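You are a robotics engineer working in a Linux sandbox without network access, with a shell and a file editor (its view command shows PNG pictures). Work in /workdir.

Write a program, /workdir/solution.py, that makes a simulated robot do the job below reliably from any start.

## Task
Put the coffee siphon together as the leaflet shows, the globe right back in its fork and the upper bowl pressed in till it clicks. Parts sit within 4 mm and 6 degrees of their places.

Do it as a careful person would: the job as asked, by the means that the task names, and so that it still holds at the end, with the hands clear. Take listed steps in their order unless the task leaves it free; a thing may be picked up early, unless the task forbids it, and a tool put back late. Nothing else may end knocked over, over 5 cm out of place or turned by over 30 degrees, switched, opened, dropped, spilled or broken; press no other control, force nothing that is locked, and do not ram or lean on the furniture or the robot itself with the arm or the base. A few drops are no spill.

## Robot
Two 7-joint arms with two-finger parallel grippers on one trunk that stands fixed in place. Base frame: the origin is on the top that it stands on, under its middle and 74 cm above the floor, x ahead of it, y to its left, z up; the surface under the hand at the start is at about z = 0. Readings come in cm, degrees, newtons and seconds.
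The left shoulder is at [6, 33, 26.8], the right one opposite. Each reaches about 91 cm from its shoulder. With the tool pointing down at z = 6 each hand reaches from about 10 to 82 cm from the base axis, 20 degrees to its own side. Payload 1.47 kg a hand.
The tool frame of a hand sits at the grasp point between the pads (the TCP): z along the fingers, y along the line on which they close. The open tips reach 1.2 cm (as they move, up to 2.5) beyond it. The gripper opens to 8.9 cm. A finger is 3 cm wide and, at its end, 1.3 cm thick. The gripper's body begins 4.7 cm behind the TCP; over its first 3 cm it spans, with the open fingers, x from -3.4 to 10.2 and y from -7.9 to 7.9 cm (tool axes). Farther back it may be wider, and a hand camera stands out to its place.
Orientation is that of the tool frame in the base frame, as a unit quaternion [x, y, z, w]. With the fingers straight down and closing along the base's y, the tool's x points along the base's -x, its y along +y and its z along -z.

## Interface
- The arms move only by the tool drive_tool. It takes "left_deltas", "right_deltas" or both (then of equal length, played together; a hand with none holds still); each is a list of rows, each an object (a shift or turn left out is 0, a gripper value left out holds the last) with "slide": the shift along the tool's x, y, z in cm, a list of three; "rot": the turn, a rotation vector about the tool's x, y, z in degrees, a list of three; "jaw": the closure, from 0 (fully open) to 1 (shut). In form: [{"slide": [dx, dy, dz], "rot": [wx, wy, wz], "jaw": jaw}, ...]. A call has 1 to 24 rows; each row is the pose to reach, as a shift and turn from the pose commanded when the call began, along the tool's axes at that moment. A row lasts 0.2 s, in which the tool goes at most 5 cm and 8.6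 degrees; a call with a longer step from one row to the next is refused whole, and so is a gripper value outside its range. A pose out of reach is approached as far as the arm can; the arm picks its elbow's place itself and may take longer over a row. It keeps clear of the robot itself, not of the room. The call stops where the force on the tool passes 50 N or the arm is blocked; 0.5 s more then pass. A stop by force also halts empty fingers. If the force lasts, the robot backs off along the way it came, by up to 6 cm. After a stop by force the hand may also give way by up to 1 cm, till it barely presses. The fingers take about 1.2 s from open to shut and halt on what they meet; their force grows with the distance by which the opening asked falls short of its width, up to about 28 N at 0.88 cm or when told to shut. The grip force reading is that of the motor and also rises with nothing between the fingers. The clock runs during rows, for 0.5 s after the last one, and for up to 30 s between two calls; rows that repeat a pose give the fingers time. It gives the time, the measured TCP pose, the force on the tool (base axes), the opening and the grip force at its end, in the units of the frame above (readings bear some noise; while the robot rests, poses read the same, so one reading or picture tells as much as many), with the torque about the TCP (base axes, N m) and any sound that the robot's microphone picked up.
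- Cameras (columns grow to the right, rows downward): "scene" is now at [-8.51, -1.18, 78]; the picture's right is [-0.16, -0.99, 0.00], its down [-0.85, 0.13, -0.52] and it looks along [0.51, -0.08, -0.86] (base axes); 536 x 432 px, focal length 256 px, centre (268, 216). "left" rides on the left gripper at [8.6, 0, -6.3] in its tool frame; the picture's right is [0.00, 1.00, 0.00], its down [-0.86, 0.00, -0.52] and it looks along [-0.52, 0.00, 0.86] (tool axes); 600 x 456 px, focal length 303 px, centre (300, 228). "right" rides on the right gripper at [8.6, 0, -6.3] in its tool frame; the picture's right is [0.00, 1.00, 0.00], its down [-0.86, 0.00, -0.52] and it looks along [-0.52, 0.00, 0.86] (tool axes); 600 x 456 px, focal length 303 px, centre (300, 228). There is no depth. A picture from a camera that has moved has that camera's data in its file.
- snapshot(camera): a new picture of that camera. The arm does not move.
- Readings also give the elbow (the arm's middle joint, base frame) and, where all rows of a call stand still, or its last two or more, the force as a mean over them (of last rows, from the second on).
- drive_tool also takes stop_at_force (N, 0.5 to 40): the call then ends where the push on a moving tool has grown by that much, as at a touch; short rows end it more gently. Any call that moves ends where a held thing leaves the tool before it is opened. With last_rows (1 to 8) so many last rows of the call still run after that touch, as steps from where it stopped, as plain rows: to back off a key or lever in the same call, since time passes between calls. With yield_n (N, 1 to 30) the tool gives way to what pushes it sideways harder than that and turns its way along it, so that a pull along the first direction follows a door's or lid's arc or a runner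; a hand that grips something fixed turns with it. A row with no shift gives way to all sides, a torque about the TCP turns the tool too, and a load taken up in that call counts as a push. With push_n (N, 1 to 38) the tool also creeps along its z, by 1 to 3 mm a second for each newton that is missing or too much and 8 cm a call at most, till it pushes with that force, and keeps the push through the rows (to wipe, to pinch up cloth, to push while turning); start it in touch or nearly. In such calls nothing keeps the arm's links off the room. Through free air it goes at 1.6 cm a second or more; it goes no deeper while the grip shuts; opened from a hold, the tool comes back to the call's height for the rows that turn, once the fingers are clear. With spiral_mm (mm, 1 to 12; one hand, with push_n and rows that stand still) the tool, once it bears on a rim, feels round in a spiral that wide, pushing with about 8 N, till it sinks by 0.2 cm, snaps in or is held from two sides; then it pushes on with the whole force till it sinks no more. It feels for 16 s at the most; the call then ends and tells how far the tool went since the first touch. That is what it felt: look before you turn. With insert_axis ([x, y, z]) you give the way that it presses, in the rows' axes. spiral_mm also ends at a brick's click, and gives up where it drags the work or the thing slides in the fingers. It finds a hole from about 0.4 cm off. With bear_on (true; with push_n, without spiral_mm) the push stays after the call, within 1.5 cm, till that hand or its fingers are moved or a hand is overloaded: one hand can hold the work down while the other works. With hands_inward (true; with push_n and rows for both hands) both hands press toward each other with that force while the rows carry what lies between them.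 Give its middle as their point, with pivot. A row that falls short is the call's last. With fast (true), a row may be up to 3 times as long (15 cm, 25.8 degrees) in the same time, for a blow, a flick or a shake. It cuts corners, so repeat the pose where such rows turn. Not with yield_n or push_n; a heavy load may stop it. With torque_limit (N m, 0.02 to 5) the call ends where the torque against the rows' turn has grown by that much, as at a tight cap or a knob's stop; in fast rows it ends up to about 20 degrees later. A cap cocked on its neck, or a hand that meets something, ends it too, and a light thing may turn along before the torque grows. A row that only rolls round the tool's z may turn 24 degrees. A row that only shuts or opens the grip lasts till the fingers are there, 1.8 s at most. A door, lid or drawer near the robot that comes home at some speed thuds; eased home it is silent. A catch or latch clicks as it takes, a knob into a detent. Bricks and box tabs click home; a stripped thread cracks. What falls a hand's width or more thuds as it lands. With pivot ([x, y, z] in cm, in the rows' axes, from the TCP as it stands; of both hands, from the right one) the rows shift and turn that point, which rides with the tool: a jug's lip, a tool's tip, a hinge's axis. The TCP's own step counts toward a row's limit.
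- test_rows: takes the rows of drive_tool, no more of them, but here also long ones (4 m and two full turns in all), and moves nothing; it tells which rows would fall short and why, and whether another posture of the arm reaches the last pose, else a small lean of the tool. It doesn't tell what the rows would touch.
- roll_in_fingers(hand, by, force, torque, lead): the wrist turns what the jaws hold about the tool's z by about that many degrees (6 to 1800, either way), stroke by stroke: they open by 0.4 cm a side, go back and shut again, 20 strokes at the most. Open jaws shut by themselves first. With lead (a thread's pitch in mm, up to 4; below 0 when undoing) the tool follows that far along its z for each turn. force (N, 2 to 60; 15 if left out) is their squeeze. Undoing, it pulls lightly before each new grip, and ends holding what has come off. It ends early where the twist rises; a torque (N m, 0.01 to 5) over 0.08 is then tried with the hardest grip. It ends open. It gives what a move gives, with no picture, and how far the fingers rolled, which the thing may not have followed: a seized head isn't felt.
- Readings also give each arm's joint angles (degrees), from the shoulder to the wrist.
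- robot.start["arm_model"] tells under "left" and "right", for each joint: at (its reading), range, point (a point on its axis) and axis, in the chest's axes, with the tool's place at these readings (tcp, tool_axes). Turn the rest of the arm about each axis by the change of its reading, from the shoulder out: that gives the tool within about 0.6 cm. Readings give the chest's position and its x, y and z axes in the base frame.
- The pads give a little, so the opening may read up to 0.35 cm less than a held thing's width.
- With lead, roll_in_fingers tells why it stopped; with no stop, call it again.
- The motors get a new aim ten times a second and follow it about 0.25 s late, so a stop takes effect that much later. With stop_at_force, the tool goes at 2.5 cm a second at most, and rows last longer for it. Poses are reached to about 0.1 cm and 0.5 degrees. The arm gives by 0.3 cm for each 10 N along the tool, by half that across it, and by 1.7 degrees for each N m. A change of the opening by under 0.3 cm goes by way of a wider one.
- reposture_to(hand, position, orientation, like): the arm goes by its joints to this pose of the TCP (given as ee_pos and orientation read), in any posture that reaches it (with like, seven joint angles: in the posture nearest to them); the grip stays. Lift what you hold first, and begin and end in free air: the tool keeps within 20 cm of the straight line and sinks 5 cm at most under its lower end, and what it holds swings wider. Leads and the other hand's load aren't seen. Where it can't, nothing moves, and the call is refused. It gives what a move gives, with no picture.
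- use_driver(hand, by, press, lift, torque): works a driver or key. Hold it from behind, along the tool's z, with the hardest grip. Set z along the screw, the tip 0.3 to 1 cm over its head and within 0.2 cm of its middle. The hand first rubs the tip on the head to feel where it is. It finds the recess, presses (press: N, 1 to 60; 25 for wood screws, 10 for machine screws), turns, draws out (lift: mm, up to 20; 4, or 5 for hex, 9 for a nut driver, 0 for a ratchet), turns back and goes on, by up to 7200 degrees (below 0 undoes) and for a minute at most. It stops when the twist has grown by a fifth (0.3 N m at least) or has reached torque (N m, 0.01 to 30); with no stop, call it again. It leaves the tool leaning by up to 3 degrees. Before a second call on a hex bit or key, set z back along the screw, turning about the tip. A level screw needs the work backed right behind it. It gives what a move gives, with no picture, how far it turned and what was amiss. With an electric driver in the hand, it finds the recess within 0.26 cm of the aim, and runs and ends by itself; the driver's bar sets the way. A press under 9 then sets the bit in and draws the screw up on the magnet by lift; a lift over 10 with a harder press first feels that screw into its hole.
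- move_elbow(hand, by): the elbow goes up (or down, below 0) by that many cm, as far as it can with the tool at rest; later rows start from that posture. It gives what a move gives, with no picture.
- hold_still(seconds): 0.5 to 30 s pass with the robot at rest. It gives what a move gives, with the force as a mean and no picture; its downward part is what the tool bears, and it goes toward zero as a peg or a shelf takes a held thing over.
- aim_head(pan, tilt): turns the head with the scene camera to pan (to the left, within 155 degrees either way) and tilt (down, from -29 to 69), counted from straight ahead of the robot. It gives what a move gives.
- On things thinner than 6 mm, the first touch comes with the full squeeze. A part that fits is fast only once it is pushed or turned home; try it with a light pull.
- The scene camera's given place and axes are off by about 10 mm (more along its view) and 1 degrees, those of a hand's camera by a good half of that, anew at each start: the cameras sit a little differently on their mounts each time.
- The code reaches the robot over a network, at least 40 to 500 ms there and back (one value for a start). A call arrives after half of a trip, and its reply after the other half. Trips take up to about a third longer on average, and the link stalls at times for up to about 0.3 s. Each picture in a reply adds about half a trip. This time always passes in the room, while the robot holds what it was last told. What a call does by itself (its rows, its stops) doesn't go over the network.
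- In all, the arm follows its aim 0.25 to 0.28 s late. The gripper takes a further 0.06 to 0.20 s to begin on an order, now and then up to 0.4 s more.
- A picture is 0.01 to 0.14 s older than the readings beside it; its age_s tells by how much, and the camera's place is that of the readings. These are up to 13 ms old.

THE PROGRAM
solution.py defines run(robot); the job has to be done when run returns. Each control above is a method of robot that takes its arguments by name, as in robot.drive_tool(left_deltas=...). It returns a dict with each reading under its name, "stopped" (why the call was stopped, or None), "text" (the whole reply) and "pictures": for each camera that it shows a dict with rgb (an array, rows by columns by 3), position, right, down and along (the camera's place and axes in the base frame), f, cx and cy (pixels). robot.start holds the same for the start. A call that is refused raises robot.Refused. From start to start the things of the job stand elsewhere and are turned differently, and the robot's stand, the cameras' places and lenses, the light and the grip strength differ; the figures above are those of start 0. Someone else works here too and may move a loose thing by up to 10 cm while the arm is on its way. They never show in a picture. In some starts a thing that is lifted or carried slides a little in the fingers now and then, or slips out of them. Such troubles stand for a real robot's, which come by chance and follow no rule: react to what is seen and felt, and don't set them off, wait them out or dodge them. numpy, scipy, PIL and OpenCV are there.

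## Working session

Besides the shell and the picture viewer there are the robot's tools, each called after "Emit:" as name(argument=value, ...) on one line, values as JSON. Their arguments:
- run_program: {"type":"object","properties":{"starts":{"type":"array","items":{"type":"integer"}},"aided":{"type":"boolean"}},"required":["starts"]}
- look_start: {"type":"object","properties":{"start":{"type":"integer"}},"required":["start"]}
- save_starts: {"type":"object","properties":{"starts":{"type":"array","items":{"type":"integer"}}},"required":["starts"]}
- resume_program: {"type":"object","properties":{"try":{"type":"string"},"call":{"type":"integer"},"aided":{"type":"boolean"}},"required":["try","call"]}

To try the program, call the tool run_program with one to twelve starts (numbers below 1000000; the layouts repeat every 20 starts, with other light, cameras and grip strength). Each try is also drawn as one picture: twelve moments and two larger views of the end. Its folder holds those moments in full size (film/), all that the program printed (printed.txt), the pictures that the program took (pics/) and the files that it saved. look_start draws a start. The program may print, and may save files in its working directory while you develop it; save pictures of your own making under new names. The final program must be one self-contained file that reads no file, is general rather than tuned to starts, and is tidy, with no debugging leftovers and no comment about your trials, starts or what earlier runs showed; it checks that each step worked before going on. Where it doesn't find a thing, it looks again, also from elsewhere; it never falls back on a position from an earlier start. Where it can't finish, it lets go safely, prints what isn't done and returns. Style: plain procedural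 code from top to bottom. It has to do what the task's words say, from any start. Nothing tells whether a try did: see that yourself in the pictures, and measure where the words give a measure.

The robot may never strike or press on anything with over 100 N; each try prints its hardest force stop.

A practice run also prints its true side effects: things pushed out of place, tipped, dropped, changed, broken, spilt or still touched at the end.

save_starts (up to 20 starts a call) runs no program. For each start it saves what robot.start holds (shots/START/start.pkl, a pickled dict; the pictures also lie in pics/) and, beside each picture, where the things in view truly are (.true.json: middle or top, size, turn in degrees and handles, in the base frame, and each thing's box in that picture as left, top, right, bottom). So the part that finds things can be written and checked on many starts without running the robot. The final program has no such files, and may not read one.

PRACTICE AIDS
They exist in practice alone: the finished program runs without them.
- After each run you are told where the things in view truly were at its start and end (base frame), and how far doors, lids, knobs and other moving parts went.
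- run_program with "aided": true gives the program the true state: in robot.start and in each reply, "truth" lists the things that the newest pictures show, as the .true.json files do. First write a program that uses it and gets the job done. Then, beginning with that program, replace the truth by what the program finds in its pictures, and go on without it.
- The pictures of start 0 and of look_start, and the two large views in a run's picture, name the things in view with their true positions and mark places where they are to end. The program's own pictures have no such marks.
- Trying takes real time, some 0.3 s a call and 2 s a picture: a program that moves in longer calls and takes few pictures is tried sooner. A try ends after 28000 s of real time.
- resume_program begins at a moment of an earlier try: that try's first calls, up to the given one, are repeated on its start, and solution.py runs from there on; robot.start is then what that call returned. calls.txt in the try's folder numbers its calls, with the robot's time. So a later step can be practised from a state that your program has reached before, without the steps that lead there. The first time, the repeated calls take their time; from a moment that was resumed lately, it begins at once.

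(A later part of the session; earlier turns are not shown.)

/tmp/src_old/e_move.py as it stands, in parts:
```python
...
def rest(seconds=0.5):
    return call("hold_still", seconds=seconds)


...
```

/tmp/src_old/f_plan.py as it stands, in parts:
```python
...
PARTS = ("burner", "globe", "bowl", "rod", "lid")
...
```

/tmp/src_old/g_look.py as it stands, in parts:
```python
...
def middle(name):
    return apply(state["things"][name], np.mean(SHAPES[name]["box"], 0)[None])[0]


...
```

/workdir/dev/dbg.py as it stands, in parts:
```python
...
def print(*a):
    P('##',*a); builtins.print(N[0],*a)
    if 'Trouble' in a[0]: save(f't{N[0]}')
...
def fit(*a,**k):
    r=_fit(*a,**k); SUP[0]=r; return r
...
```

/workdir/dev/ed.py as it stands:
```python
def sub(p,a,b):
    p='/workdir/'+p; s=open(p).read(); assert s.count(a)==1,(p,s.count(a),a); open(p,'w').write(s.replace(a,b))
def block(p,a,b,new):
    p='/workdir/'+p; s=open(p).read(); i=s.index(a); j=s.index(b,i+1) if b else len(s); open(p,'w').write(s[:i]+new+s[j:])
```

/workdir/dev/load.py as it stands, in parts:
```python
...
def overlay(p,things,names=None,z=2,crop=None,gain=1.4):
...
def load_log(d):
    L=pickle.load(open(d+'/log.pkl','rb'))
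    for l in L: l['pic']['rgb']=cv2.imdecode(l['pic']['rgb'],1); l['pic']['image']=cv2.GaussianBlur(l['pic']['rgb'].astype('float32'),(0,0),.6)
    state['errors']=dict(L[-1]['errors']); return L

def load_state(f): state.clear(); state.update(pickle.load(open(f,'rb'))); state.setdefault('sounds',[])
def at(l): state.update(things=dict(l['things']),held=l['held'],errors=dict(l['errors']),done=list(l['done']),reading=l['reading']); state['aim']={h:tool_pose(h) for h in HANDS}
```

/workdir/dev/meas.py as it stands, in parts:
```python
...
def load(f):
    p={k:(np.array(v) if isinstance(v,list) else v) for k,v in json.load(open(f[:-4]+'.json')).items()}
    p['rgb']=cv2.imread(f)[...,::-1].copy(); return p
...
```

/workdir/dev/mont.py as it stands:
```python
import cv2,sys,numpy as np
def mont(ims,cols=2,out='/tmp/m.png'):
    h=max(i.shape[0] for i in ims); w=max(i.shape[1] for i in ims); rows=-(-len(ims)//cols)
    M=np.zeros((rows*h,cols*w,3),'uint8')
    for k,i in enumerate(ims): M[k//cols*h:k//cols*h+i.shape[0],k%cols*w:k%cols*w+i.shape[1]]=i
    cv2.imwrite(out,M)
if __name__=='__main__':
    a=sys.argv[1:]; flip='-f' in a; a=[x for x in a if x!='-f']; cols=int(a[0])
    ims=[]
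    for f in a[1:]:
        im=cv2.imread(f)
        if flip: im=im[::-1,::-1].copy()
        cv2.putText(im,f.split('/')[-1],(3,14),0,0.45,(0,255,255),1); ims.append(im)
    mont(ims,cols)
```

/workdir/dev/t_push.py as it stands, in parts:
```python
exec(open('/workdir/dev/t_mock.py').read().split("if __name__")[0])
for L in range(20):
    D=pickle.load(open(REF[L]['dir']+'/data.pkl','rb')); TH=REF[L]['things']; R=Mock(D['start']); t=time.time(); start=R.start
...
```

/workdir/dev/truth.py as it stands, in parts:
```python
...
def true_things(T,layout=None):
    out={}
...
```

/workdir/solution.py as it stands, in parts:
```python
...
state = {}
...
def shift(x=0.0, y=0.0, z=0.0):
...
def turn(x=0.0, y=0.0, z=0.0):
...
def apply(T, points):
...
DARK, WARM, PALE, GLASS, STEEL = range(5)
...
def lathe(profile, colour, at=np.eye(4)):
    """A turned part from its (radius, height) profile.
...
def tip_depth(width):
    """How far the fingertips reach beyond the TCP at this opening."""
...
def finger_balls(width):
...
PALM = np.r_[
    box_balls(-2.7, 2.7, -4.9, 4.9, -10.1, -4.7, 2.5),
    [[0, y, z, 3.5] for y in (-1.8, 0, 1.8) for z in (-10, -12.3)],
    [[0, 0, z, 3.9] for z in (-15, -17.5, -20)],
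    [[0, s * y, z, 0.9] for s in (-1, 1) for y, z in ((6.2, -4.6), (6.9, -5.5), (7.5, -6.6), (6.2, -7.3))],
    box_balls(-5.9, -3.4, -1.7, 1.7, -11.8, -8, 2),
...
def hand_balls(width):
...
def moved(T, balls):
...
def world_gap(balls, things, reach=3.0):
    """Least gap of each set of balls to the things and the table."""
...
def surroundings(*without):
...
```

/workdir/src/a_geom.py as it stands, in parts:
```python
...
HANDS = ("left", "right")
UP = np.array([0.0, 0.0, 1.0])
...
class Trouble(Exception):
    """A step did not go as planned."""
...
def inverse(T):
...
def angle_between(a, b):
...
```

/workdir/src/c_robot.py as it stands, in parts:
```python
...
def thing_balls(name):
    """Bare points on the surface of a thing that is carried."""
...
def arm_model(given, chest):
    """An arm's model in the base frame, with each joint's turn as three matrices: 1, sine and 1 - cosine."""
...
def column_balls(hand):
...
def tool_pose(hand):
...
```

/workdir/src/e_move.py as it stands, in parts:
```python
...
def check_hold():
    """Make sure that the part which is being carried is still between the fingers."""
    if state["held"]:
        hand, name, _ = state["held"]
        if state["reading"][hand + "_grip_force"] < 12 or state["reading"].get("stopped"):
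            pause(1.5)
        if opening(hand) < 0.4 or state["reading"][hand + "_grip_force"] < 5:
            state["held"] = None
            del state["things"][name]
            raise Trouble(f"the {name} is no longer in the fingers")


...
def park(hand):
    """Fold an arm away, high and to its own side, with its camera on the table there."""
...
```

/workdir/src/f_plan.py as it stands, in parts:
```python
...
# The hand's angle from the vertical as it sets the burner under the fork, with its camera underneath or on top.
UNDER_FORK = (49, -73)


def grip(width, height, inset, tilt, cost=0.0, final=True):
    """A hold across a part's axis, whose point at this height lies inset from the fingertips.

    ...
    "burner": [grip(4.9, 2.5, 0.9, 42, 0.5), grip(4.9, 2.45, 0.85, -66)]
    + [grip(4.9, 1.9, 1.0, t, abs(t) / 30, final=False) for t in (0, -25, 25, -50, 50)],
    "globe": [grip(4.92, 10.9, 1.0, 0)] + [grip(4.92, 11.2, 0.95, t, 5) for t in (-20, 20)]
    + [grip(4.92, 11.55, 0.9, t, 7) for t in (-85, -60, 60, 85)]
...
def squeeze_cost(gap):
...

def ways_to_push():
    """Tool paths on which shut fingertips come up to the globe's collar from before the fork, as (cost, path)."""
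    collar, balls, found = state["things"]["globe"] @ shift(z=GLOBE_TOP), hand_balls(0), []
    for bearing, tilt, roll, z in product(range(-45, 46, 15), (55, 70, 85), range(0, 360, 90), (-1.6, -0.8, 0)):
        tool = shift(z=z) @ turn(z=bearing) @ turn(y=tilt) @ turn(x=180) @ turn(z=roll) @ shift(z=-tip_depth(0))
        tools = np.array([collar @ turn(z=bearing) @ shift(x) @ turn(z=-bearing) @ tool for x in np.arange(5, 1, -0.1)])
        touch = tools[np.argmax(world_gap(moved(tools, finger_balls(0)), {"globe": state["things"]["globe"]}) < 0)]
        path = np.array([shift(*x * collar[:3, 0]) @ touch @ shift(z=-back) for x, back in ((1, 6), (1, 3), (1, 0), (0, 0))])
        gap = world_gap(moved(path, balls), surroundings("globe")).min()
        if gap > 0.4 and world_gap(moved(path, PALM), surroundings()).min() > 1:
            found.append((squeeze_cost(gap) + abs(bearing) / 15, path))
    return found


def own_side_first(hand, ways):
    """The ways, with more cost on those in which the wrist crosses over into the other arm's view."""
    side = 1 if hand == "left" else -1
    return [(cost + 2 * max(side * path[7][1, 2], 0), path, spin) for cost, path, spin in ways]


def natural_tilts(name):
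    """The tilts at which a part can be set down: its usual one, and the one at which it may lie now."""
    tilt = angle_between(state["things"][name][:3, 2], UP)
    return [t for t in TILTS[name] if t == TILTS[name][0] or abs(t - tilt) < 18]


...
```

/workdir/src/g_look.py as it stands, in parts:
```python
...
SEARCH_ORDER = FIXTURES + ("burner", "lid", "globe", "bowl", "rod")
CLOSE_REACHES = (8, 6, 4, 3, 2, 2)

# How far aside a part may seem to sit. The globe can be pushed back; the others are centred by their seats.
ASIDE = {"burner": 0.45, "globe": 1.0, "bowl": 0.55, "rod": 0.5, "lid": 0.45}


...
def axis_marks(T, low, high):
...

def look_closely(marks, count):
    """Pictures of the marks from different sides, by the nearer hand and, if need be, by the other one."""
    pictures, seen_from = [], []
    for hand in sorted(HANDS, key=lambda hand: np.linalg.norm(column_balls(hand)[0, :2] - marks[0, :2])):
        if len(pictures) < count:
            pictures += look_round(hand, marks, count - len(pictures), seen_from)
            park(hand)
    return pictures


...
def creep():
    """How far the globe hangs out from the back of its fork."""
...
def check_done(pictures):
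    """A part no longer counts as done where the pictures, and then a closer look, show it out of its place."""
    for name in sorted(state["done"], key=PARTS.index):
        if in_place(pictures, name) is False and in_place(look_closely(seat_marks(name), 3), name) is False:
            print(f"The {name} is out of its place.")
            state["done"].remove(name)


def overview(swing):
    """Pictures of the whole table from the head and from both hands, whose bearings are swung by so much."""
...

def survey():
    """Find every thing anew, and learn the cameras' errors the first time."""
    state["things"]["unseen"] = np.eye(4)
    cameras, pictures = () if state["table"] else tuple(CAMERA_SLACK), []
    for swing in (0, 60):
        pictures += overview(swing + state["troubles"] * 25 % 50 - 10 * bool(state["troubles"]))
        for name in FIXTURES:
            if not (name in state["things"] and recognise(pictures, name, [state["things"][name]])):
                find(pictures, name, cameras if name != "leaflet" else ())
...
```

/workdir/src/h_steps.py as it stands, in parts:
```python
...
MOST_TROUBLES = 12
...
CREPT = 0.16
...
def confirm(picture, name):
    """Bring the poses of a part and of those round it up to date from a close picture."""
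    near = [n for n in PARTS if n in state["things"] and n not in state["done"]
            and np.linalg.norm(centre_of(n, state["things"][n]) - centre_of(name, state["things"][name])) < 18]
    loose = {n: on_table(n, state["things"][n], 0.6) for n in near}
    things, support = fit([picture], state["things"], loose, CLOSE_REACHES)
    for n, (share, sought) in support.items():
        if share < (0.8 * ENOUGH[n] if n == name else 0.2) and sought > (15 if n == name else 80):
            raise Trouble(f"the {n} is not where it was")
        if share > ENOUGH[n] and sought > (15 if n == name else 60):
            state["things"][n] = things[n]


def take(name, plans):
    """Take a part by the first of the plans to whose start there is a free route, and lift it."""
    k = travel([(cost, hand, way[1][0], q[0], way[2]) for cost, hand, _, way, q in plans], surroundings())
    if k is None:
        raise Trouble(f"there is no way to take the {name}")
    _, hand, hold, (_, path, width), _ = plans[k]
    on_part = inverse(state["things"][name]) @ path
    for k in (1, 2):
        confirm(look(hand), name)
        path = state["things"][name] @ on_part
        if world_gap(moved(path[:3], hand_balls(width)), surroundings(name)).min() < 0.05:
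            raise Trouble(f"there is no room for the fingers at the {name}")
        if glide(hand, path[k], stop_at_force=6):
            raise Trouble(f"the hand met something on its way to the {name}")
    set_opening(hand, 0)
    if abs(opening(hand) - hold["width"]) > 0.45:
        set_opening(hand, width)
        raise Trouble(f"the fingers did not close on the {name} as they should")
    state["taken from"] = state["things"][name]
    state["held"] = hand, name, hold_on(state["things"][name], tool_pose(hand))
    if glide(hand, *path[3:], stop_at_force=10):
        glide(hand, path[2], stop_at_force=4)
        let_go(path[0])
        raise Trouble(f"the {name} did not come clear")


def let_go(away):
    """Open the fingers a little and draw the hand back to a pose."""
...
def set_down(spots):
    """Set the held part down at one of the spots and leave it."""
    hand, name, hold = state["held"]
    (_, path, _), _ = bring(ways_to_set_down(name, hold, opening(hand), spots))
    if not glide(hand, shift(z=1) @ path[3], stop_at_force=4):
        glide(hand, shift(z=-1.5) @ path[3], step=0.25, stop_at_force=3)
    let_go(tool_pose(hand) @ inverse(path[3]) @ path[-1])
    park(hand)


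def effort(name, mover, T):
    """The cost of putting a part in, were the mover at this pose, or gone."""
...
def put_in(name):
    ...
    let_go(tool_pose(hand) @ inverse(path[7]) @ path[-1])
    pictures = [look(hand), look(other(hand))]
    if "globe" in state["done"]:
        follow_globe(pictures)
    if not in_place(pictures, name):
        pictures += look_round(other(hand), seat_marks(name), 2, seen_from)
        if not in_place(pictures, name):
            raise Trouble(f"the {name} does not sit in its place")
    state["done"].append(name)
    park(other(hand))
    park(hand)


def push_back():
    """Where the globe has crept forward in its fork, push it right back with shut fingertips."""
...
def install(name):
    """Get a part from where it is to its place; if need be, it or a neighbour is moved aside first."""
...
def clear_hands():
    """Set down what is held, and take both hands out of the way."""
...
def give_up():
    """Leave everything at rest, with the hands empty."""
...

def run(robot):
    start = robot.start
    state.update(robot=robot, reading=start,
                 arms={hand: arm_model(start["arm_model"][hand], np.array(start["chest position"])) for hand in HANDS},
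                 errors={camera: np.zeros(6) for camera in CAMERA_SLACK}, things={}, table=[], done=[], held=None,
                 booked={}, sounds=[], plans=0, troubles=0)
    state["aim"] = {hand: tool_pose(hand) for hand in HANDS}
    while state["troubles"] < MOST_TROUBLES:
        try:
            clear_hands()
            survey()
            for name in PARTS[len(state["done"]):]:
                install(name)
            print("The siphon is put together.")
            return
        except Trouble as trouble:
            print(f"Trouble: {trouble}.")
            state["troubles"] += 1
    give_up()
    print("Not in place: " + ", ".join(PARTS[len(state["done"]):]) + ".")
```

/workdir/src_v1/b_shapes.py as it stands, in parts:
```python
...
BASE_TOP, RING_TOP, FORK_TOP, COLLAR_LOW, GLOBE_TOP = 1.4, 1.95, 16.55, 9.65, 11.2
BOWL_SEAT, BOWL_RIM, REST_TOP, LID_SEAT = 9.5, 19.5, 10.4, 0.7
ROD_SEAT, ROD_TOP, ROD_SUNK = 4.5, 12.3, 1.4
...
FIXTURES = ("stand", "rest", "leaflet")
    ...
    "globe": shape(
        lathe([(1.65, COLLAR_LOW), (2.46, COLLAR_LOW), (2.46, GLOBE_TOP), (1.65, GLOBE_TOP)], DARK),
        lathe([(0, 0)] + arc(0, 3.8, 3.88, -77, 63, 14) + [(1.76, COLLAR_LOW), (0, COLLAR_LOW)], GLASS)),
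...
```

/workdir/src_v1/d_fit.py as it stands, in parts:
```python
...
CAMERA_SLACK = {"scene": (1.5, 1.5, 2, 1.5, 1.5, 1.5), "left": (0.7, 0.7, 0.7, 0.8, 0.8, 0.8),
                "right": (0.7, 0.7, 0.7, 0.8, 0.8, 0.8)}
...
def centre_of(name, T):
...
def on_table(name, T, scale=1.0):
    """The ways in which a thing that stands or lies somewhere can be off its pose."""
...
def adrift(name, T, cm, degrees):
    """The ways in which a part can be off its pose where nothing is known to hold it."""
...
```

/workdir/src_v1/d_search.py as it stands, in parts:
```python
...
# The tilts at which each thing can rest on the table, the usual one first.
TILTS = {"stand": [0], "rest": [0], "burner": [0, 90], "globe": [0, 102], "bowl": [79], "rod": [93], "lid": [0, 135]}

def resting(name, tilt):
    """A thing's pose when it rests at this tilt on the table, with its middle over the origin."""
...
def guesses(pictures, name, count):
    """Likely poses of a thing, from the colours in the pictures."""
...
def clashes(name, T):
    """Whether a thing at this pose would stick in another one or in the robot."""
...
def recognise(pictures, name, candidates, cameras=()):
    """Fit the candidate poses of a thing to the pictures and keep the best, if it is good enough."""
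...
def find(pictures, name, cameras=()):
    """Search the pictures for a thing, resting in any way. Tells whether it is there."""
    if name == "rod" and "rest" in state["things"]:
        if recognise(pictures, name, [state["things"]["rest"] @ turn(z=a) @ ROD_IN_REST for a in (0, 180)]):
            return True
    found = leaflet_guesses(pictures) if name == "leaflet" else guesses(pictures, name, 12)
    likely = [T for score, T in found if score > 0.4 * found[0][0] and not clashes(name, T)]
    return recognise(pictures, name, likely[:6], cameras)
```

```bash
cd /workdir && python3 - <<'E'
exec(open('dev/ed.py').read())
block('src/f_plan.py','def ways_to_push','def own_side_first','''def ways_to_push():
    """Tool paths on which shut fingertips come up to the globe's collar from before the fork, as (cost, path)."""
    globe, fingers, found = state["things"]["globe"], finger_balls(0), []
    tips = fingers[(fingers[:, 3] == 0) & (fingers[:, 2] > tip_depth(0) - 1.2), :3]
    for bearing, tilt, roll in product(range(-120, 121, 30), (30, 45, 65, 90), range(0, 360, 90)):
        tool = turn(z=bearing) @ turn(y=tilt) @ turn(x=180) @ turn(z=roll)
        points = apply(tool, tips)
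        lead = points[points[:, 0] < points[:, 0].min() + 0.15].mean(0)
        for z in (-0.9, -0.4, 0.5):
            touch = globe @ shift(*[COLLAR_RADIUS, 0, GLOBE_TOP + z] - lead) @ tool
            near = shift(*globe[:3, 0]) @ touch
            path = np.array([near @ shift(z=-6), near @ shift(z=-3), near, touch])
            gap = min(world_gap(moved(path, hand_balls(0)), surroundings("globe")).min(),
                      world_gap(moved(path[:3], hand_balls(0)), {"globe": globe}).min())
            if gap > 0.3 and world_gap(moved(touch[None], fingers), {"globe": globe})[0] < 0.3:
                found.append((squeeze_cost(gap) + squeeze_cost(world_gap(moved(path, PALM), surroundings()).min() - 0.7)
                              + abs(bearing) / 45, path))
                break
    return found


''')
sub('src/b_shapes.py','BOWL_SEAT, BOWL_RIM, REST_TOP, LID_SEAT = 9.5, 19.5, 10.4, 0.7','COLLAR_RADIUS, BOWL_SEAT, BOWL_RIM, REST_TOP, LID_SEAT = 2.46, 9.5, 19.5, 10.4, 0.7')
sub('src/b_shapes.py','lathe([(1.65, COLLAR_LOW), (2.46, COLLAR_LOW), (2.46, GLOBE_TOP), (1.65, GLOBE_TOP)], DARK)','lathe([(1.65, COLLAR_LOW), (COLLAR_RADIUS, COLLAR_LOW), (COLLAR_RADIUS, GLOBE_TOP), (1.65, GLOBE_TOP)], DARK)')
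E
python3 dev/t_push.py; ./build.sh dbg && cat dev/x_push.py >> solution.py
```

```text
0 54 4 0 right 1.9 [-0.71 -0.   -0.71] [ 0.71  0.   -0.71] [ 3.56 -0.    9.2 ] 1.2 1.5
1 58 4 0 right 1.9 [-0.71 -0.   -0.71] [ 0.71 -0.   -0.71] [3.56 0.   9.2 ] 1.3 1.6
2 58 8 0 right 2.3 [-0.71 -0.   -0.71] [ 0.71  0.   -0.71] [3.56 0.   9.2 ] 1.9 2.1
3 58 8 0 right 2.8 [-0.91 -0.   -0.42] [-0.42 -0.    0.91] [3.12 0.   8.9 ] 1.0 1.5
4 58 8 0 right 2.6 [-0.71 -0.   -0.71] [ 0.71 -0.   -0.71] [ 3.56 -0.    9.2 ] 1.1 1.3
5 58 8 0 left 2.3 [-0.91 -0.   -0.42] [-0.42 -0.    0.91] [ 3.12 -0.    8.9 ] 1.2 1.4
6 58 8 0 right 2.6 [-0.71 -0.   -0.71] [ 0.71  0.   -0.71] [3.56 0.   9.2 ] 1.3 1.7
7 55 8 2 right 3.1 [-0.91 -0.   -0.42] [ 0.42 -0.   -0.91] [ 3.12 -0.    8.9 ] 1.5 1.9
8 44 7 0 right 2.4 [-0.91 -0.   -0.42] [-0.42 -0.    0.91] [3.12 0.   8.9 ] 1.6 1.8
9 55 8 0 right 2.6 [-0.71 -0.   -0.71] [ 0.71  0.   -0.71] [ 3.56 -0.    9.2 ] 1.6 2.2
10 58 8 4 left 3.4 [-0.78  0.45 -0.42] [-0.37  0.21  0.91] [3.68 0.8  8.9 ] 1.5 1.9
11 58 8 0 right 2.3 [-0.91  0.   -0.42] [-0.42 -0.    0.91] [3.12 0.   8.9 ] 1.2 1.4
12 55 8 0 right 2.8 [-0.71 -0.   -0.71] [ 0.71  0.   -0.71] [ 3.56 -0.    9.2 ] 1.1 1.5
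13 58 6 0 right 4.6 [-0.61 -0.35 -0.71] [ 0.61  0.35 -0.71] [ 4.06 -0.58  9.2 ] 1.2 1.3
14 58 8 0 left 2.3 [-0.91 -0.   -0.42] [-0.42 -0.    0.91] [3.12 0.   8.9 ] 1.1 1.3
15 40 6 0 right 4.7 [-0.45 -0.78 -0.42] [-0.87  0.5   0.  ] [ 4.01 -0.42  9.42] 1.2 1.4
16 54 8 0 right 1.9 [-0.71 -0.   -0.71] [ 0.71  0.   -0.71] [3.56 0.   9.2 ] 1.2 1.4
17 55 8 2 left 2.7 [-0.91 -0.   -0.42] [-0.42 -0.    0.91] [ 3.12 -0.    8.9 ] 1.1 1.4
18 58 8 0 right 2.5 [-0.91 -0.   -0.42] [-0.42 -0.    0.91] [ 3.12 -0.    8.9 ] 1.1 1.3
19 58 8 0 right 4.4 [-0.61 -0.35 -0.71] [ 0.61  0.35 -0.71] [ 4.06 -0.58  9.2 ] 1.1 1.5
1846 solution.py
```

Emit:
resume_program(try="020_start47", call=425, aided=true)

```text
start 47: the program ran to its end; ended at 780 s after 42 calls; force stops 0; side effects: none; picture: runs/022_start47/film.png
truly, at the start (base frame, cm): siphon stand middle [6.2, -12.5, 8.9], turned 88.0 degrees; spirit burner middle [7.1, 19.9, 2.3], turned 50.0 degrees; glass globe middle [23.9, 4.9, 5.6], turned -122.0 degrees; filter rod middle [28.2, -31.4, 12.1], turned -69.0 degrees; siphon lid middle [7.9, 8.9, 1.6], turned 170.0 degrees; upper bowl middle [25.3, -7.9, 2.5], turned -129.0 degrees; leaflet middle [48.7, 14.0, 13.3], turned -95.0 degrees; wooden bowl rest middle [26.6, -27.2, 5.2], turned -69.0 degrees
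truly, at the end (base frame, cm): siphon stand middle [6.2, -12.5, 8.9], turned 88.0 degrees; glass globe middle [8.1, -12.6, 12.5], turned -170.0 degrees; siphon lid middle [8.0, -13.3, 20.7], turned 155.0 degrees; upper bowl middle [25.1, -13.7, 2.5], turned -135.0 degrees
```

```bash
cd /workdir && cut -c1-260 runs/022_start47/log.txt
```

```text
[434 t713 p2]   follow_globe 2 stand:0.60/756 globe:0.60/155 creep -0.00
[434 t713 p2] -0.0017591571852975108 ([6.2, -12.5, 8.9], 88.0, [('burner', array([ 0.1 , -0.03])), ('globe', array([ 0.1 , -0.03])), ('bowl', array([16.93, -0.54])), ('rod', array([-0.02,  0.57])), ('lid', array([ 0.03, -0.73]))])
[434 t713 p2] -0.0017591571852975108 ([6.2, -12.5, 8.9], 88.0, [('burner', array([ 0.1 , -0.03])), ('globe', array([ 0.1 , -0.03])), ('bowl', array([16.93, -0.54])), ('rod', array([-0.02,  0.57])), ('lid', array([ 0.03, -0.73]))])
[434 t713 p2]  PUSH 55 creep -0.00
[435 t716 p2]     drive_tool right w0.0 g15.5 F[0.5, -0.2, -0.6] M[0.06, -0.03, 0.02] z46.3 None []
[436 t717 p2]     reposture_to right w0.0 g15.9 F[-0.1, -0.6, 0.5] M[0.02, 0.01, 0.0] z19.32 None []
[437 t720 p2]     drive_tool right w0.0 g16.2 F[-0.9, 0.8, -0.3] M[0.01, 0.0, 0.04] z16.77 None []
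[438 t724 p2]     drive_tool right w0.0 g16.0 F[1.3, -0.8, -0.2] M[-0.01, 0.06, 0.03] z16.83 stopped in row 14 (right hand): the force on the tool changed by as much as was asked; the []
[439 t728 p2]     drive_tool right w0.0 g15.5 F[-0.2, 1.0, -0.2] M[-0.02, 0.0, -0.03] z19.48 None []
[440 t731 p2]     reposture_to right w0.0 g15.7 F[-0.1, -0.8, -0.3] M[0.02, 0.02, -0.01] z46.59 None []
[441 t734 p2]     reposture_to right w0.0 g15.7 F[-0.5, 0.2, -0.9] M[-0.01, 0.02, 0.03] z34.01 None []
[442 t736 p2]     reposture_to right w0.0 g15.8 F[0.1, -0.5, -0.2] M[-0.03, 0.0, 0.01] z25.48 None []
[443 t737 p2]     hold_still right w0.0 g15.9 F[0.7, 0.0, -0.6] M[0.01, 0.0, 0.01] z25.48 None []
[445 t739 p3]     reposture_to right w0.0 g15.8 F[-0.3, 0.3, -1.2] M[0.02, -0.02, 0.01] z25.92 None []
[446 t741 p3]     reposture_to right w0.0 g16.0 F[-0.3, 0.2, 0.3] M[0.02, 0.02, 0.01] z26.5 None []
[447 t742 p3]     hold_still right w0.0 g15.9 F[0.2, -0.7, 0.0] M[0.01, 0.03, -0.01] z26.46 None []
[449 t744 p4]     reposture_to right w0.0 g16.0 F[0.2, 0.3, -0.4] M[-0.01, 0.01, 0.0] z35.47 None []
[450 t746 p4]     reposture_to right w0.0 g15.9 F[-0.6, 0.3, -0.1] M[0.01, 0.02, -0.01] z46.56 None []
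[450 t746 p4]   follow_globe 2 stand:0.61/740 globe:0.60/160 creep -0.09
[450 t746 p4]  PUSH 50 creep -0.09
[451 t750 p4]     drive_tool right w0.0 g16.0 F[0.8, -0.4, 0.2] M[-0.03, -0.02, 0.0] z46.7 None []
[452 t751 p4]     reposture_to right w0.0 g16.3 F[0.0, 0.6, -0.6] M[0.0, 0.02, 0.04] z22.03 None []
[453 t754 p4]     drive_tool right w0.0 g15.4 F[-0.6, 0.2, 0.4] M[-0.02, 0.0, -0.01] z17.74 None []
[454 t758 p4]     drive_tool right w0.0 g15.9 F[0.2, -0.8, -0.2] M[-0.01, -0.01, -0.02] z17.81 stopped in row 14 (right hand): the force on the tool changed by as much as was asked; the []
[455 t761 p4]     drive_tool right w0.0 g15.9 F[-0.1, 0.5, -0.6] M[0.01, 0.03, -0.05] z21.84 None []
[456 t764 p4]     reposture_to right w0.0 g16.0 F[0.1, -0.1, 0.5] M[0.0, 0.02, 0.02] z46.52 None []
[457 t767 p4]     reposture_to right w0.0 g15.4 F[-0.1, -0.7, 0.2] M[0.0, 0.02, -0.02] z34.28 None []
[458 t769 p4]     reposture_to right w0.0 g16.0 F[-0.6, -0.1, 0.0] M[0.01, -0.02, -0.02] z25.46 None []
[459 t770 p4]     hold_still right w0.0 g15.4 F[0.5, -1.1, 0.6] M[0.02, -0.01, 0.0] z25.45 None []
[461 t772 p5]     reposture_to right w0.0 g16.4 F[0.6, 0.3, -0.9] M[0.01, 0.02, -0.03] z25.84 None []
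[462 t773 p5]     reposture_to right w0.0 g16.0 F[0.3, -0.4, 0.0] M[0.0, 0.02, -0.01] z26.46 None []
[463 t774 p5]     hold_still right w0.0 g15.9 F[-0.9, 0.5, -0.5] M[0.0, -0.03, 0.01] z26.46 None []
[465 t776 p6]     reposture_to right w0.0 g15.8 F[0.3, 0.1, 0.0] M[-0.04, 0.01, 0.01] z32.78 None []
[466 t778 p6]     reposture_to right w0.0 g16.2 F[-0.4, -0.1, -0.5] M[0.0, -0.01, -0.01] z39.67 None []
[467 t780 p6]     reposture_to right w0.0 g15.9 F[-0.2, 0.1, 0.2] M[0.0, -0.03, 0.0] z46.66 None []
[467 t780 p6]   follow_globe 2 stand:0.63/741 globe:0.59/160 creep -0.11
[467 t780 p6] -0.10565248474510902 ([6.2, -12.5, 8.9], 88.0, [('burner', array([ 0.1 , -0.03])), ('globe', array([-0.1 , -0.03])), ('bowl', array([16.93, -0.54])), ('rod', array([-0.22,  0.56])), ('lid', array([-0.17, -0.74]))])
```

View /workdir/runs/022_start47/film.png

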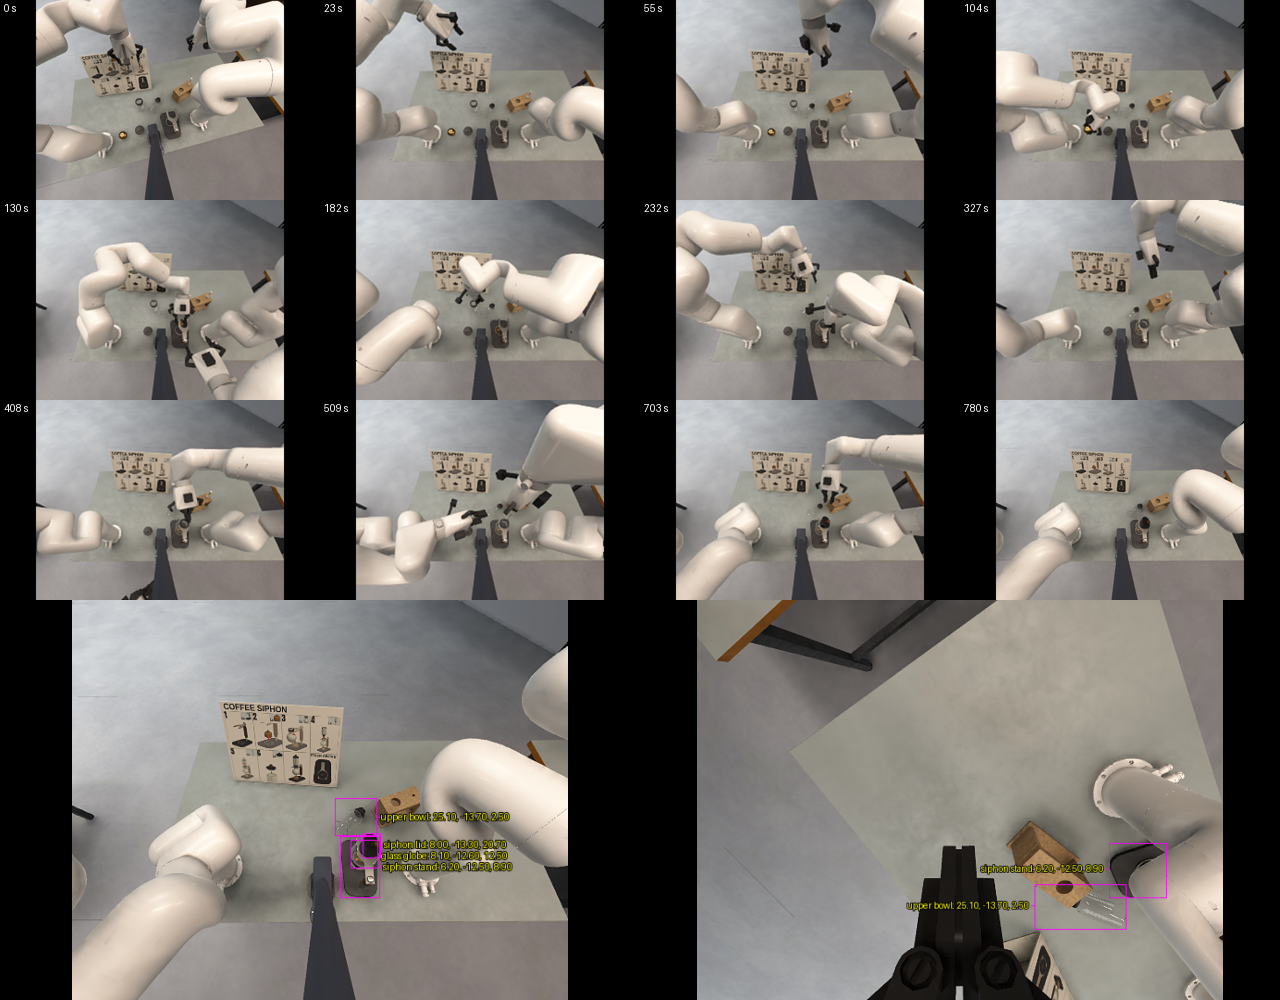

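```bash
cd /workdir && grep -H -B3 "no longer in the fingers" runs/0[12]*/printed.txt | grep -E "left the tool|no longer" | cut -c1-150; grep -h "Trouble" runs/020_*/printed.txt | sed 's/.*Trouble//' | sort | uniq -c
```

```text
runs/016_start42/printed.txt-[57 t107 p11]     drive_tool right w0.01 g22.8 F[-0.4, -0.8, 0.1] M[0.0, 0.03, 0.0] z7.75 stopped in row 7 (right hand): 
runs/016_start42/printed.txt:[58 t109 p11] ## Trouble: the burner is no longer in the fingers.
runs/020_start47/printed.txt-[169 t265 p29]     drive_tool right w0.0 g13.3 F[0.9, 0.9, 0.2] M[-0.01, 0.02, -0.03] z9.37 stopped in row 7 (right hand)
runs/020_start47/printed.txt:[170 t267 p29] ## Trouble: the bowl is no longer in the fingers.
runs/020_start48/printed.txt-[98 t181 p21]     drive_tool right w0.0 g21.6 F[0.4, -0.6, 0.2] M[0.0, 0.0, -0.01] z11.45 stopped in row 8 (right hand): 
runs/020_start48/printed.txt:[99 t183 p21] ## Trouble: the burner is no longer in the fingers.
runs/020_start48/printed.txt-[153 t277 p32]     reposture_to right w0.0 g21.7 F[-0.7, 0.6, -0.1] M[-0.02, -0.01, 0.06] z9.73 stopped (right hand): the
runs/020_start48/printed.txt:[154 t279 p32] ## Trouble: the burner is no longer in the fingers.
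runs/020_start49/printed.txt-[54 t94 p11]     reposture_to left w0.0 g22.6 F[0.6, 0.9, 0.8] M[0.02, -0.01, 0.02] z10.2 stopped (left hand): the held t
runs/020_start49/printed.txt:[55 t97 p11] ## Trouble: the burner is no longer in the fingers.
      3 : reposture_to was refused: it found no way there; nothing moved.
      1 : the bowl is no longer in the fingers.
      1 : the bowl is not where it was.
      3 : the burner is no longer in the fingers.
      6 : the burner is not where it was.
```

```bash
cd /workdir && grep -H "measure .* 3 " runs/020_*/printed.txt runs/018_*/printed.txt | sed -E 's/runs\/0(..)_start([0-9]+).*measure (\w+) 3 (\w+):.*slid (\[[^]]*\]).*/\2 \4 \5/' | awk '{s=$0; gsub(/[\[\]]/," "); if (($3^2+$5^2)>0.05 || $6^2>9) print s}'; grep -h -E " take burner" runs/020_start4[89]/printed.txt runs/016_start42/printed.txt | cut -c1-80 | head; sed -n '1,40p' runs/020_start48/printed.txt | cut -c1-170 | grep -v recognise
```

```text
45 burner [ 0.26 -0.11 -0.22 -1.41]
48 burner [ 0.23  0.05 -0.07 -1.02]
52 burner [ 0.21  0.11 -0.1  -1.46]
53 burner [ 0.24 -0.12 -0.14 -0.39]
54 burner [ 0.24  0.06 -0.03 -1.34]
55 bowl [ 0.18 -0.05 -0.3   0.51]
40 burner [-0.16  0.02 -0.17 -3.48]
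41 bowl [ 0.16 -0.02 -0.22 -0.58]
43 burner [ 0.09 -0.04 -0.1  -4.86]
44 burner [ 0.12 -0.05 -0.19 -2.86]
[42 t66 p9]  take burner right cost 7.1 tilt 42 w 7.5
[88 t155 p19]  take burner right cost 6.5 tilt 42 w 7.5
[141 t249 p30]  take burner right cost 6.8 tilt 42 w 7.5
[197 t349 p41]  take burner right cost 6.9 tilt 42 w 7.5
[42 t62 p9]  take burner left cost 7.1 tilt 42 w 7.5
[97 t160 p20]  take burner right cost 6.3 tilt 42 w 7.5
[185 t310 p39]  take burner left cost 7.3 tilt 42 w 7.5
[234 t391 p49]  take burner right cost 6.5 tilt 42 w 7.5
[280 t462 p59]  take burner right cost 6.8 tilt 42 w 7.5
[45 t64 p9]  take burner right cost 6.8 tilt 42 w 7.5
[5 t12 p0] POSTURE off left [   6.   -4.  -25.   89.   19.  114. -133.] [  -6.   -4.  -13.   89.   20.  114. -134.]
[42 t66 p9] survey [] stand[ 34.4 -13.4   8.8]@0 rest[21.1 14.1  5.2]@0 leaflet[ 38.7 -53.1  13.3]@0 burner[ 60.7 -10.6   2.3]@0 lid[43.7 10.1  1.5]@0 globe[ 48.6 -28.4  
[42 t66 p9] INSTALL burner real 130
[42 t66 p9]  take burner right cost 7.1 tilt 42 w 7.5
[47 t89 p10]    confirm raised burner:0.09/93
[47 t89 p10] ## Trouble: the burner is not where it was.
[88 t155 p19] survey [] stand[ 34.4 -13.4   8.9]@0 rest[21.1 14.1  5.2]@0 leaflet[ 38.6 -53.1  13.3]@0 lid[43.7 10.1  1.5]@0 globe[ 48.6 -28.4   5.6]@0 bowl[21.9  7.   2.
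[88 t155 p19] INSTALL burner real 222
[88 t155 p19]  take burner right cost 6.5 tilt 42 w 7.5
[92 t167 p20]   confirm burner:0.81/94 [-0.02 -0.02  0.  ] err[-0.1  -0.07  0.  ] tilt 0.0/0
[95 t171 p21]   confirm burner:0.82/91 [ 0.06 -0.01  0.  ] err[-0.04 -0.07  0.  ] tilt 0.0/0
[98 t181 p21]     drive_tool right w0.0 g21.6 F[0.4, -0.6, 0.2] M[0.0, 0.0, -0.01] z11.45 stopped in row 8 (right hand): the held thing left the tool; the commanded pose 
[99 t183 p21] ## Trouble: the burner is no longer in the fingers.
[141 t249 p30] survey [] stand[ 34.4 -13.4   8.9]@0 rest[21.1 14.1  5.2]@0 leaflet[ 38.6 -53.1  13.3]@0 bowl[21.9  7.   2.7]@82 rod[16.8 15.6 12.1]@0 lid[43.7 10.   1.5]@
[141 t249 p30] INSTALL burner real 330
[141 t249 p30]  take burner right cost 6.8 tilt 42 w 7.5
[146 t261 p31]   confirm burner:0.80/95 [ 0.02 -0.01  0.  ] err[-0.06 -0.09  0.  ] tilt 0.0/0
[149 t265 p32]   confirm burner:0.84/93 [-0.   -0.03  0.  ] err[-0.06 -0.11  0.  ] tilt 0.0/0
[152 t274 p32]   lifted w4.85 g26.6 F[1.0, 0.0, -1.3] M[0.0, -0.05, 0.0] z11.63
[153 t277 p32]     reposture_to right w0.0 g21.7 F[-0.7, 0.6, -0.1] M[-0.02, -0.01, 0.06] z9.73 stopped (right hand): the held thing left the tool; the commanded pose is 
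[154 t279 p32] ## Trouble: the burner is no longer in the fingers.
```

```bash
cd /workdir && cat > dev/t_grip.py <<'E'
exec(open('/workdir/dev/load.py').read())
ims=[]
for d in ['runs/020_start48','runs/020_start52','runs/020_start54']:
    load_state(sorted(glob.glob(d+'/state_*.pkl'))[0]); L=load_log(d)
    ks=[k for k,l in enumerate(L) if l['held'] and l['held'][1]=='burner'][:3]
    for k in ks:
        at(L[k]); p=L[k]['pic']; c=centre_of('burner',state['things']['burner']); dist=np.linalg.norm(c-p['pose'][:3,3]); z=int(np.clip(round(dist/5),2,7))
        ims.append(overlay(p,{},z=z,crop=(c,220),gain=1.6))
cv2.imwrite('pics/m.png',np.vstack([np.hstack(ims[i:i+3]) for i in (0,3,6)]))
E
python3 dev/t_grip.py
```

```text
(no output)
```

View /workdir/pics/m.png

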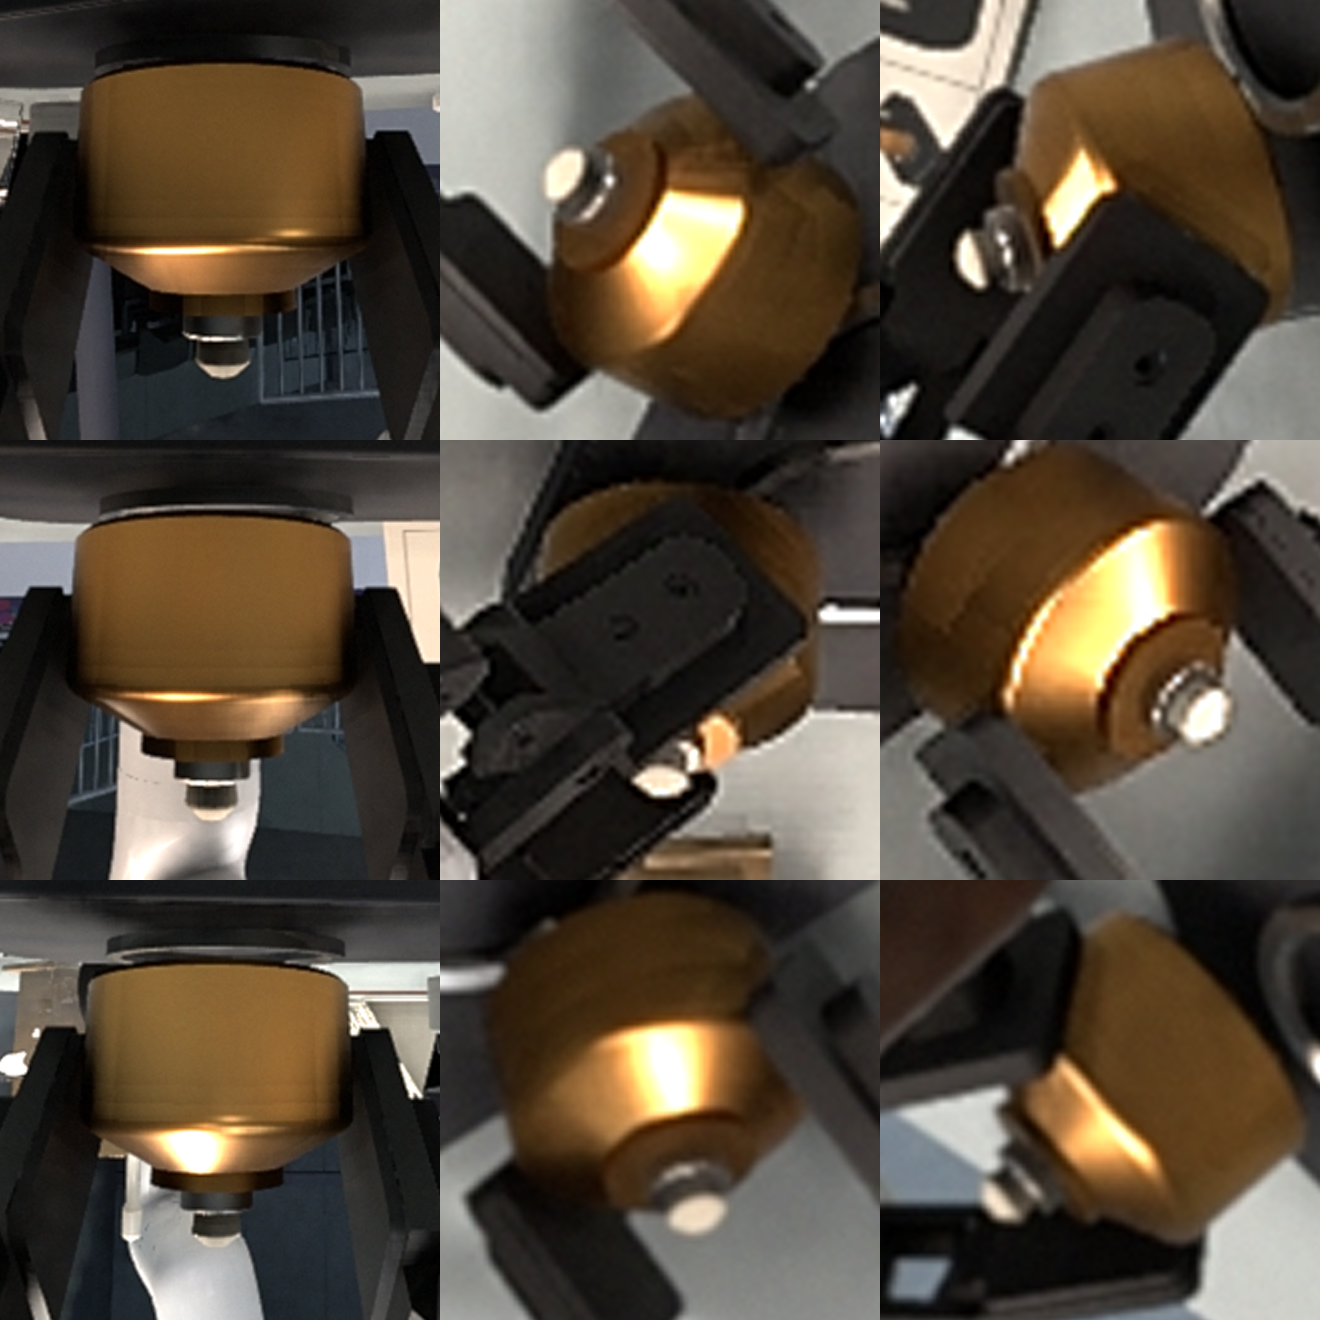

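```bash
cd /workdir && python3 - <<'E'
exec(open('dev/ed.py').read())
sub('src/d_search.py','''TILTS = {"stand": [0], "rest": [0], "burner": [0, 90], "globe": [0, 102], "bowl": [79], "rod": [93], "lid": [0, 135]}''',
'''TILTS = {"stand": [0], "rest": [0], "burner": [0, 90, 138], "globe": [0, 102], "bowl": [79], "rod": [93],
         "lid": [0, 135]}''')
sub('src/d_search.py','''    return recognise(pictures, name, likely[:6], cameras)
''','''    return recognise(pictures, name, likely[:6], cameras)


def any_way_round(pictures, name, middle):
    """The poses about a point, out of all ways round, whose edges the pictures match best."""
    ranked, things = [], surroundings("unseen")
    for tilt in range(0, 181, 30):
        count = max(1, round(10 * np.sin(np.radians(tilt))))
        for a in np.arange(count) * 360 / count:
            T = turn(z=a) @ resting(name, tilt)
            T = shift(*middle[:2], max(middle[2] - centre_of(name, T)[2] - 0.7, 0)) @ T
            fitted, support = fit(pictures, {**things, name: T}, {name: adrift(name, T, 2, 20)}, (16, 12, 8, 5, 3))
            ranked.append((support[name][0], fitted[name]))
    return [T for _, T in sorted(ranked, key=lambda entry: -entry[0])[:4]]
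''')
block('src/g_look.py','def survey',None,'''def examine(pictures, name):
    """Look closely where a part seems to be, and find it there whichever way round it is."""
    known = [state["things"][name]] if name in state["things"] else []
    for T in known or [T for _, T in guesses(pictures, name, 12) if not clashes(name, T)][:2]:
        close = look_closely(centre_of(name, T)[None], 3)
        if len(close) > 1 and recognise(close, name, [T] + any_way_round(close, name, centre_of(name, T))):
            return


def survey():
    """Find every thing anew, and learn the cameras' errors the first time."""
    cameras, pictures = () if state["table"] else tuple(CAMERA_SLACK), []
    for swing in (0, 60):
        state["things"]["unseen"] = np.eye(4)
        pictures += overview(swing + state["troubles"] * 25 % 50 - 10 * bool(state["troubles"]))
        for name in FIXTURES:
            if not (name in state["things"] and recognise(pictures, name, [state["things"][name]])):
                find(pictures, name, cameras if name != "leaflet" else ())
        if "stand" not in state["things"]:
            continue
        if "leaflet" in state["things"]:
            state["things"]["unseen"] = ONLY_PARTS_UNSEEN
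        check_done(pictures)
        loose = [name for name in SEARCH_ORDER if name in PARTS and name not in state["done"]]
        for name in sorted(set(loose) & set(state["things"])):
            if name in state["doubted"] or not recognise(pictures, name, [state["things"][name]]):
                state["things"].pop(name, None)
                state["doubted"].add(name)
        for name in loose:
            if name not in state["things"]:
                find(pictures, name)
        for name in loose:
            if name in state["doubted"] or (swing and name not in state["things"]):
                examine(pictures, name)
        state["doubted"] -= set(state["things"])
        if all(name in state["things"] for name in SEARCH_ORDER):
            break
    if "stand" not in state["things"]:
        raise Trouble("the stand is nowhere to be seen")
    del state["things"]["unseen"]
    if cameras:
        loose = {name: on_table(name, T) for name, T in surroundings("leaflet").items()}
        state["things"] = fit(pictures, state["things"], loose, (5, 4, 3, 2, 2), cameras)[0]
        feet = [apply(T, thing_balls(name)[:, :3]) for name, T in state["things"].items()]
        feet = np.concatenate(feet + [column_balls(hand)[:, :3] for hand in HANDS] + [[[0, 0, 0]]])
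        state["table"] = feet[feet[:, 2] < 1, :2].tolist()


''')
sub('src/g_look.py','CLOSE_REACHES = (8, 6, 4, 3, 2, 2)\n','''CLOSE_REACHES = (8, 6, 4, 3, 2, 2)

# The space that is kept clear of while things are being looked for; this pose lowers it to the height of a part.
ONLY_PARTS_UNSEEN = shift(z=-15)
''')
sub('src/g_look.py','''            state["done"].remove(name)
''','''            state["done"].remove(name)
            state["doubted"].add(name)
''')
sub('src/e_move.py','''            del state["things"][name]
''','''            del state["things"][name]
            state["doubted"].add(name)
''')
sub('src/h_steps.py','''            raise Trouble(f"the {n} is not where it was")
''','''            state["doubted"].add(n)
            raise Trouble(f"the {n} is not where it was")
''')
sub('src/h_steps.py','''    _, hand, hold, (_, path, width), _ = plans[k]
''','''    _, hand, hold, (_, path, width), _ = plans[k]
    state["doubted"].add(name)
''')
sub('src/h_steps.py','''    state["done"].append(name)
''','''    state["done"].append(name)
    state["doubted"].discard(name)
''')
block('src/h_steps.py','def run(robot)',None,'''def assemble():
    """Put in every part that is not in place yet, and make sure at the end that all of them still are."""
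    push_back()
    for name in PARTS:
        if name not in state["done"]:
            install(name)
            push_back()
    check_done(look_closely(axis_marks(state["things"]["stand"], 3, 30), 2, (42, 50)))
    if len(state["done"]) < len(PARTS):
        raise Trouble("a part has left its place")


def run(robot):
    start = robot.start
    state.update(robot=robot, reading=start,
                 arms={hand: arm_model(start["arm_model"][hand], np.array(start["chest position"])) for hand in HANDS},
                 errors={camera: np.zeros(6) for camera in CAMERA_SLACK}, things={}, table=[], done=[], doubted=set(),
                 held=None, booked={}, sounds=[], plans=0, troubles=0)
    state["aim"] = {hand: tool_pose(hand) for hand in HANDS}
    while state["troubles"] < MOST_TROUBLES:
        try:
            clear_hands()
            survey()
            assemble()
            break
        except Trouble as trouble:
            print(f"Trouble: {trouble}.")
            state["troubles"] += 1
    else:
        give_up()
    if len(state["done"]) < len(PARTS):
        print("Not in place: " + ", ".join(name for name in PARTS if name not in state["done"]) + ".")
    elif creep() > 2 * CREPT:
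        print("The globe is not right back in its fork.")
    else:
        print("The siphon is put together.")
''')
sub('src/g_look.py','def look_closely(marks, count):','def look_closely(marks, count, distances=(24, 32, 42)):')
sub('src/g_look.py','count - len(pictures), seen_from)','count - len(pictures), seen_from, distances)')
# tipped burner
sub('src/f_plan.py','''final=False) for t in (0, -25, 25, -50, 50)],''','''final=False) for t in (0, -25, 25, -50, 50)]
    + [grip(4.9, 1.7, 1.0, t, 2.5, final=False) for t in (-90, -78, 78, 90)],''')
sub('src/f_plan.py','''    return [t for t in TILTS[name] if t == TILTS[name][0] or abs(t - tilt) < 18]
''','''    if name == "burner" and tilt > 110:
        return [ROCKS_UPRIGHT]
    return [t for t in TILTS[name] if t == TILTS[name][0] or abs(t - tilt) < 18]


def settled(name, T):
    """The pose in which a part that is let go on the table comes to rest."""
    tilt = min(TILTS[name], key=lambda t: abs(t - angle_between(T[:3, 2], UP)))
    return shift(*centre_of(name, T)[:2]) @ turn(z=np.degrees(np.arctan2(T[1, 2], T[0, 2]))) @ resting(name, tilt)
''')
sub('src/f_plan.py','''UNDER_FORK = (49, -73)
''','''UNDER_FORK = (49, -73)

# A burner that lies on its shoulder can't be turned all the way in one hold; let go at this tilt, it rocks upright.
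ROCKS_UPRIGHT = 24
''')
sub('src/h_steps.py','''    let_go(tool_pose(hand) @ inverse(path[3]) @ path[-1])
    park(hand)
''','''    let_go(tool_pose(hand) @ inverse(path[3]) @ path[-1])
    if path[3][2, 3] < 15:
        state["things"][name] = settled(name, state["things"][name])
    park(hand)
''')
E
grep -n "doubted" src/*.py | wc -l
```

```text
10
```

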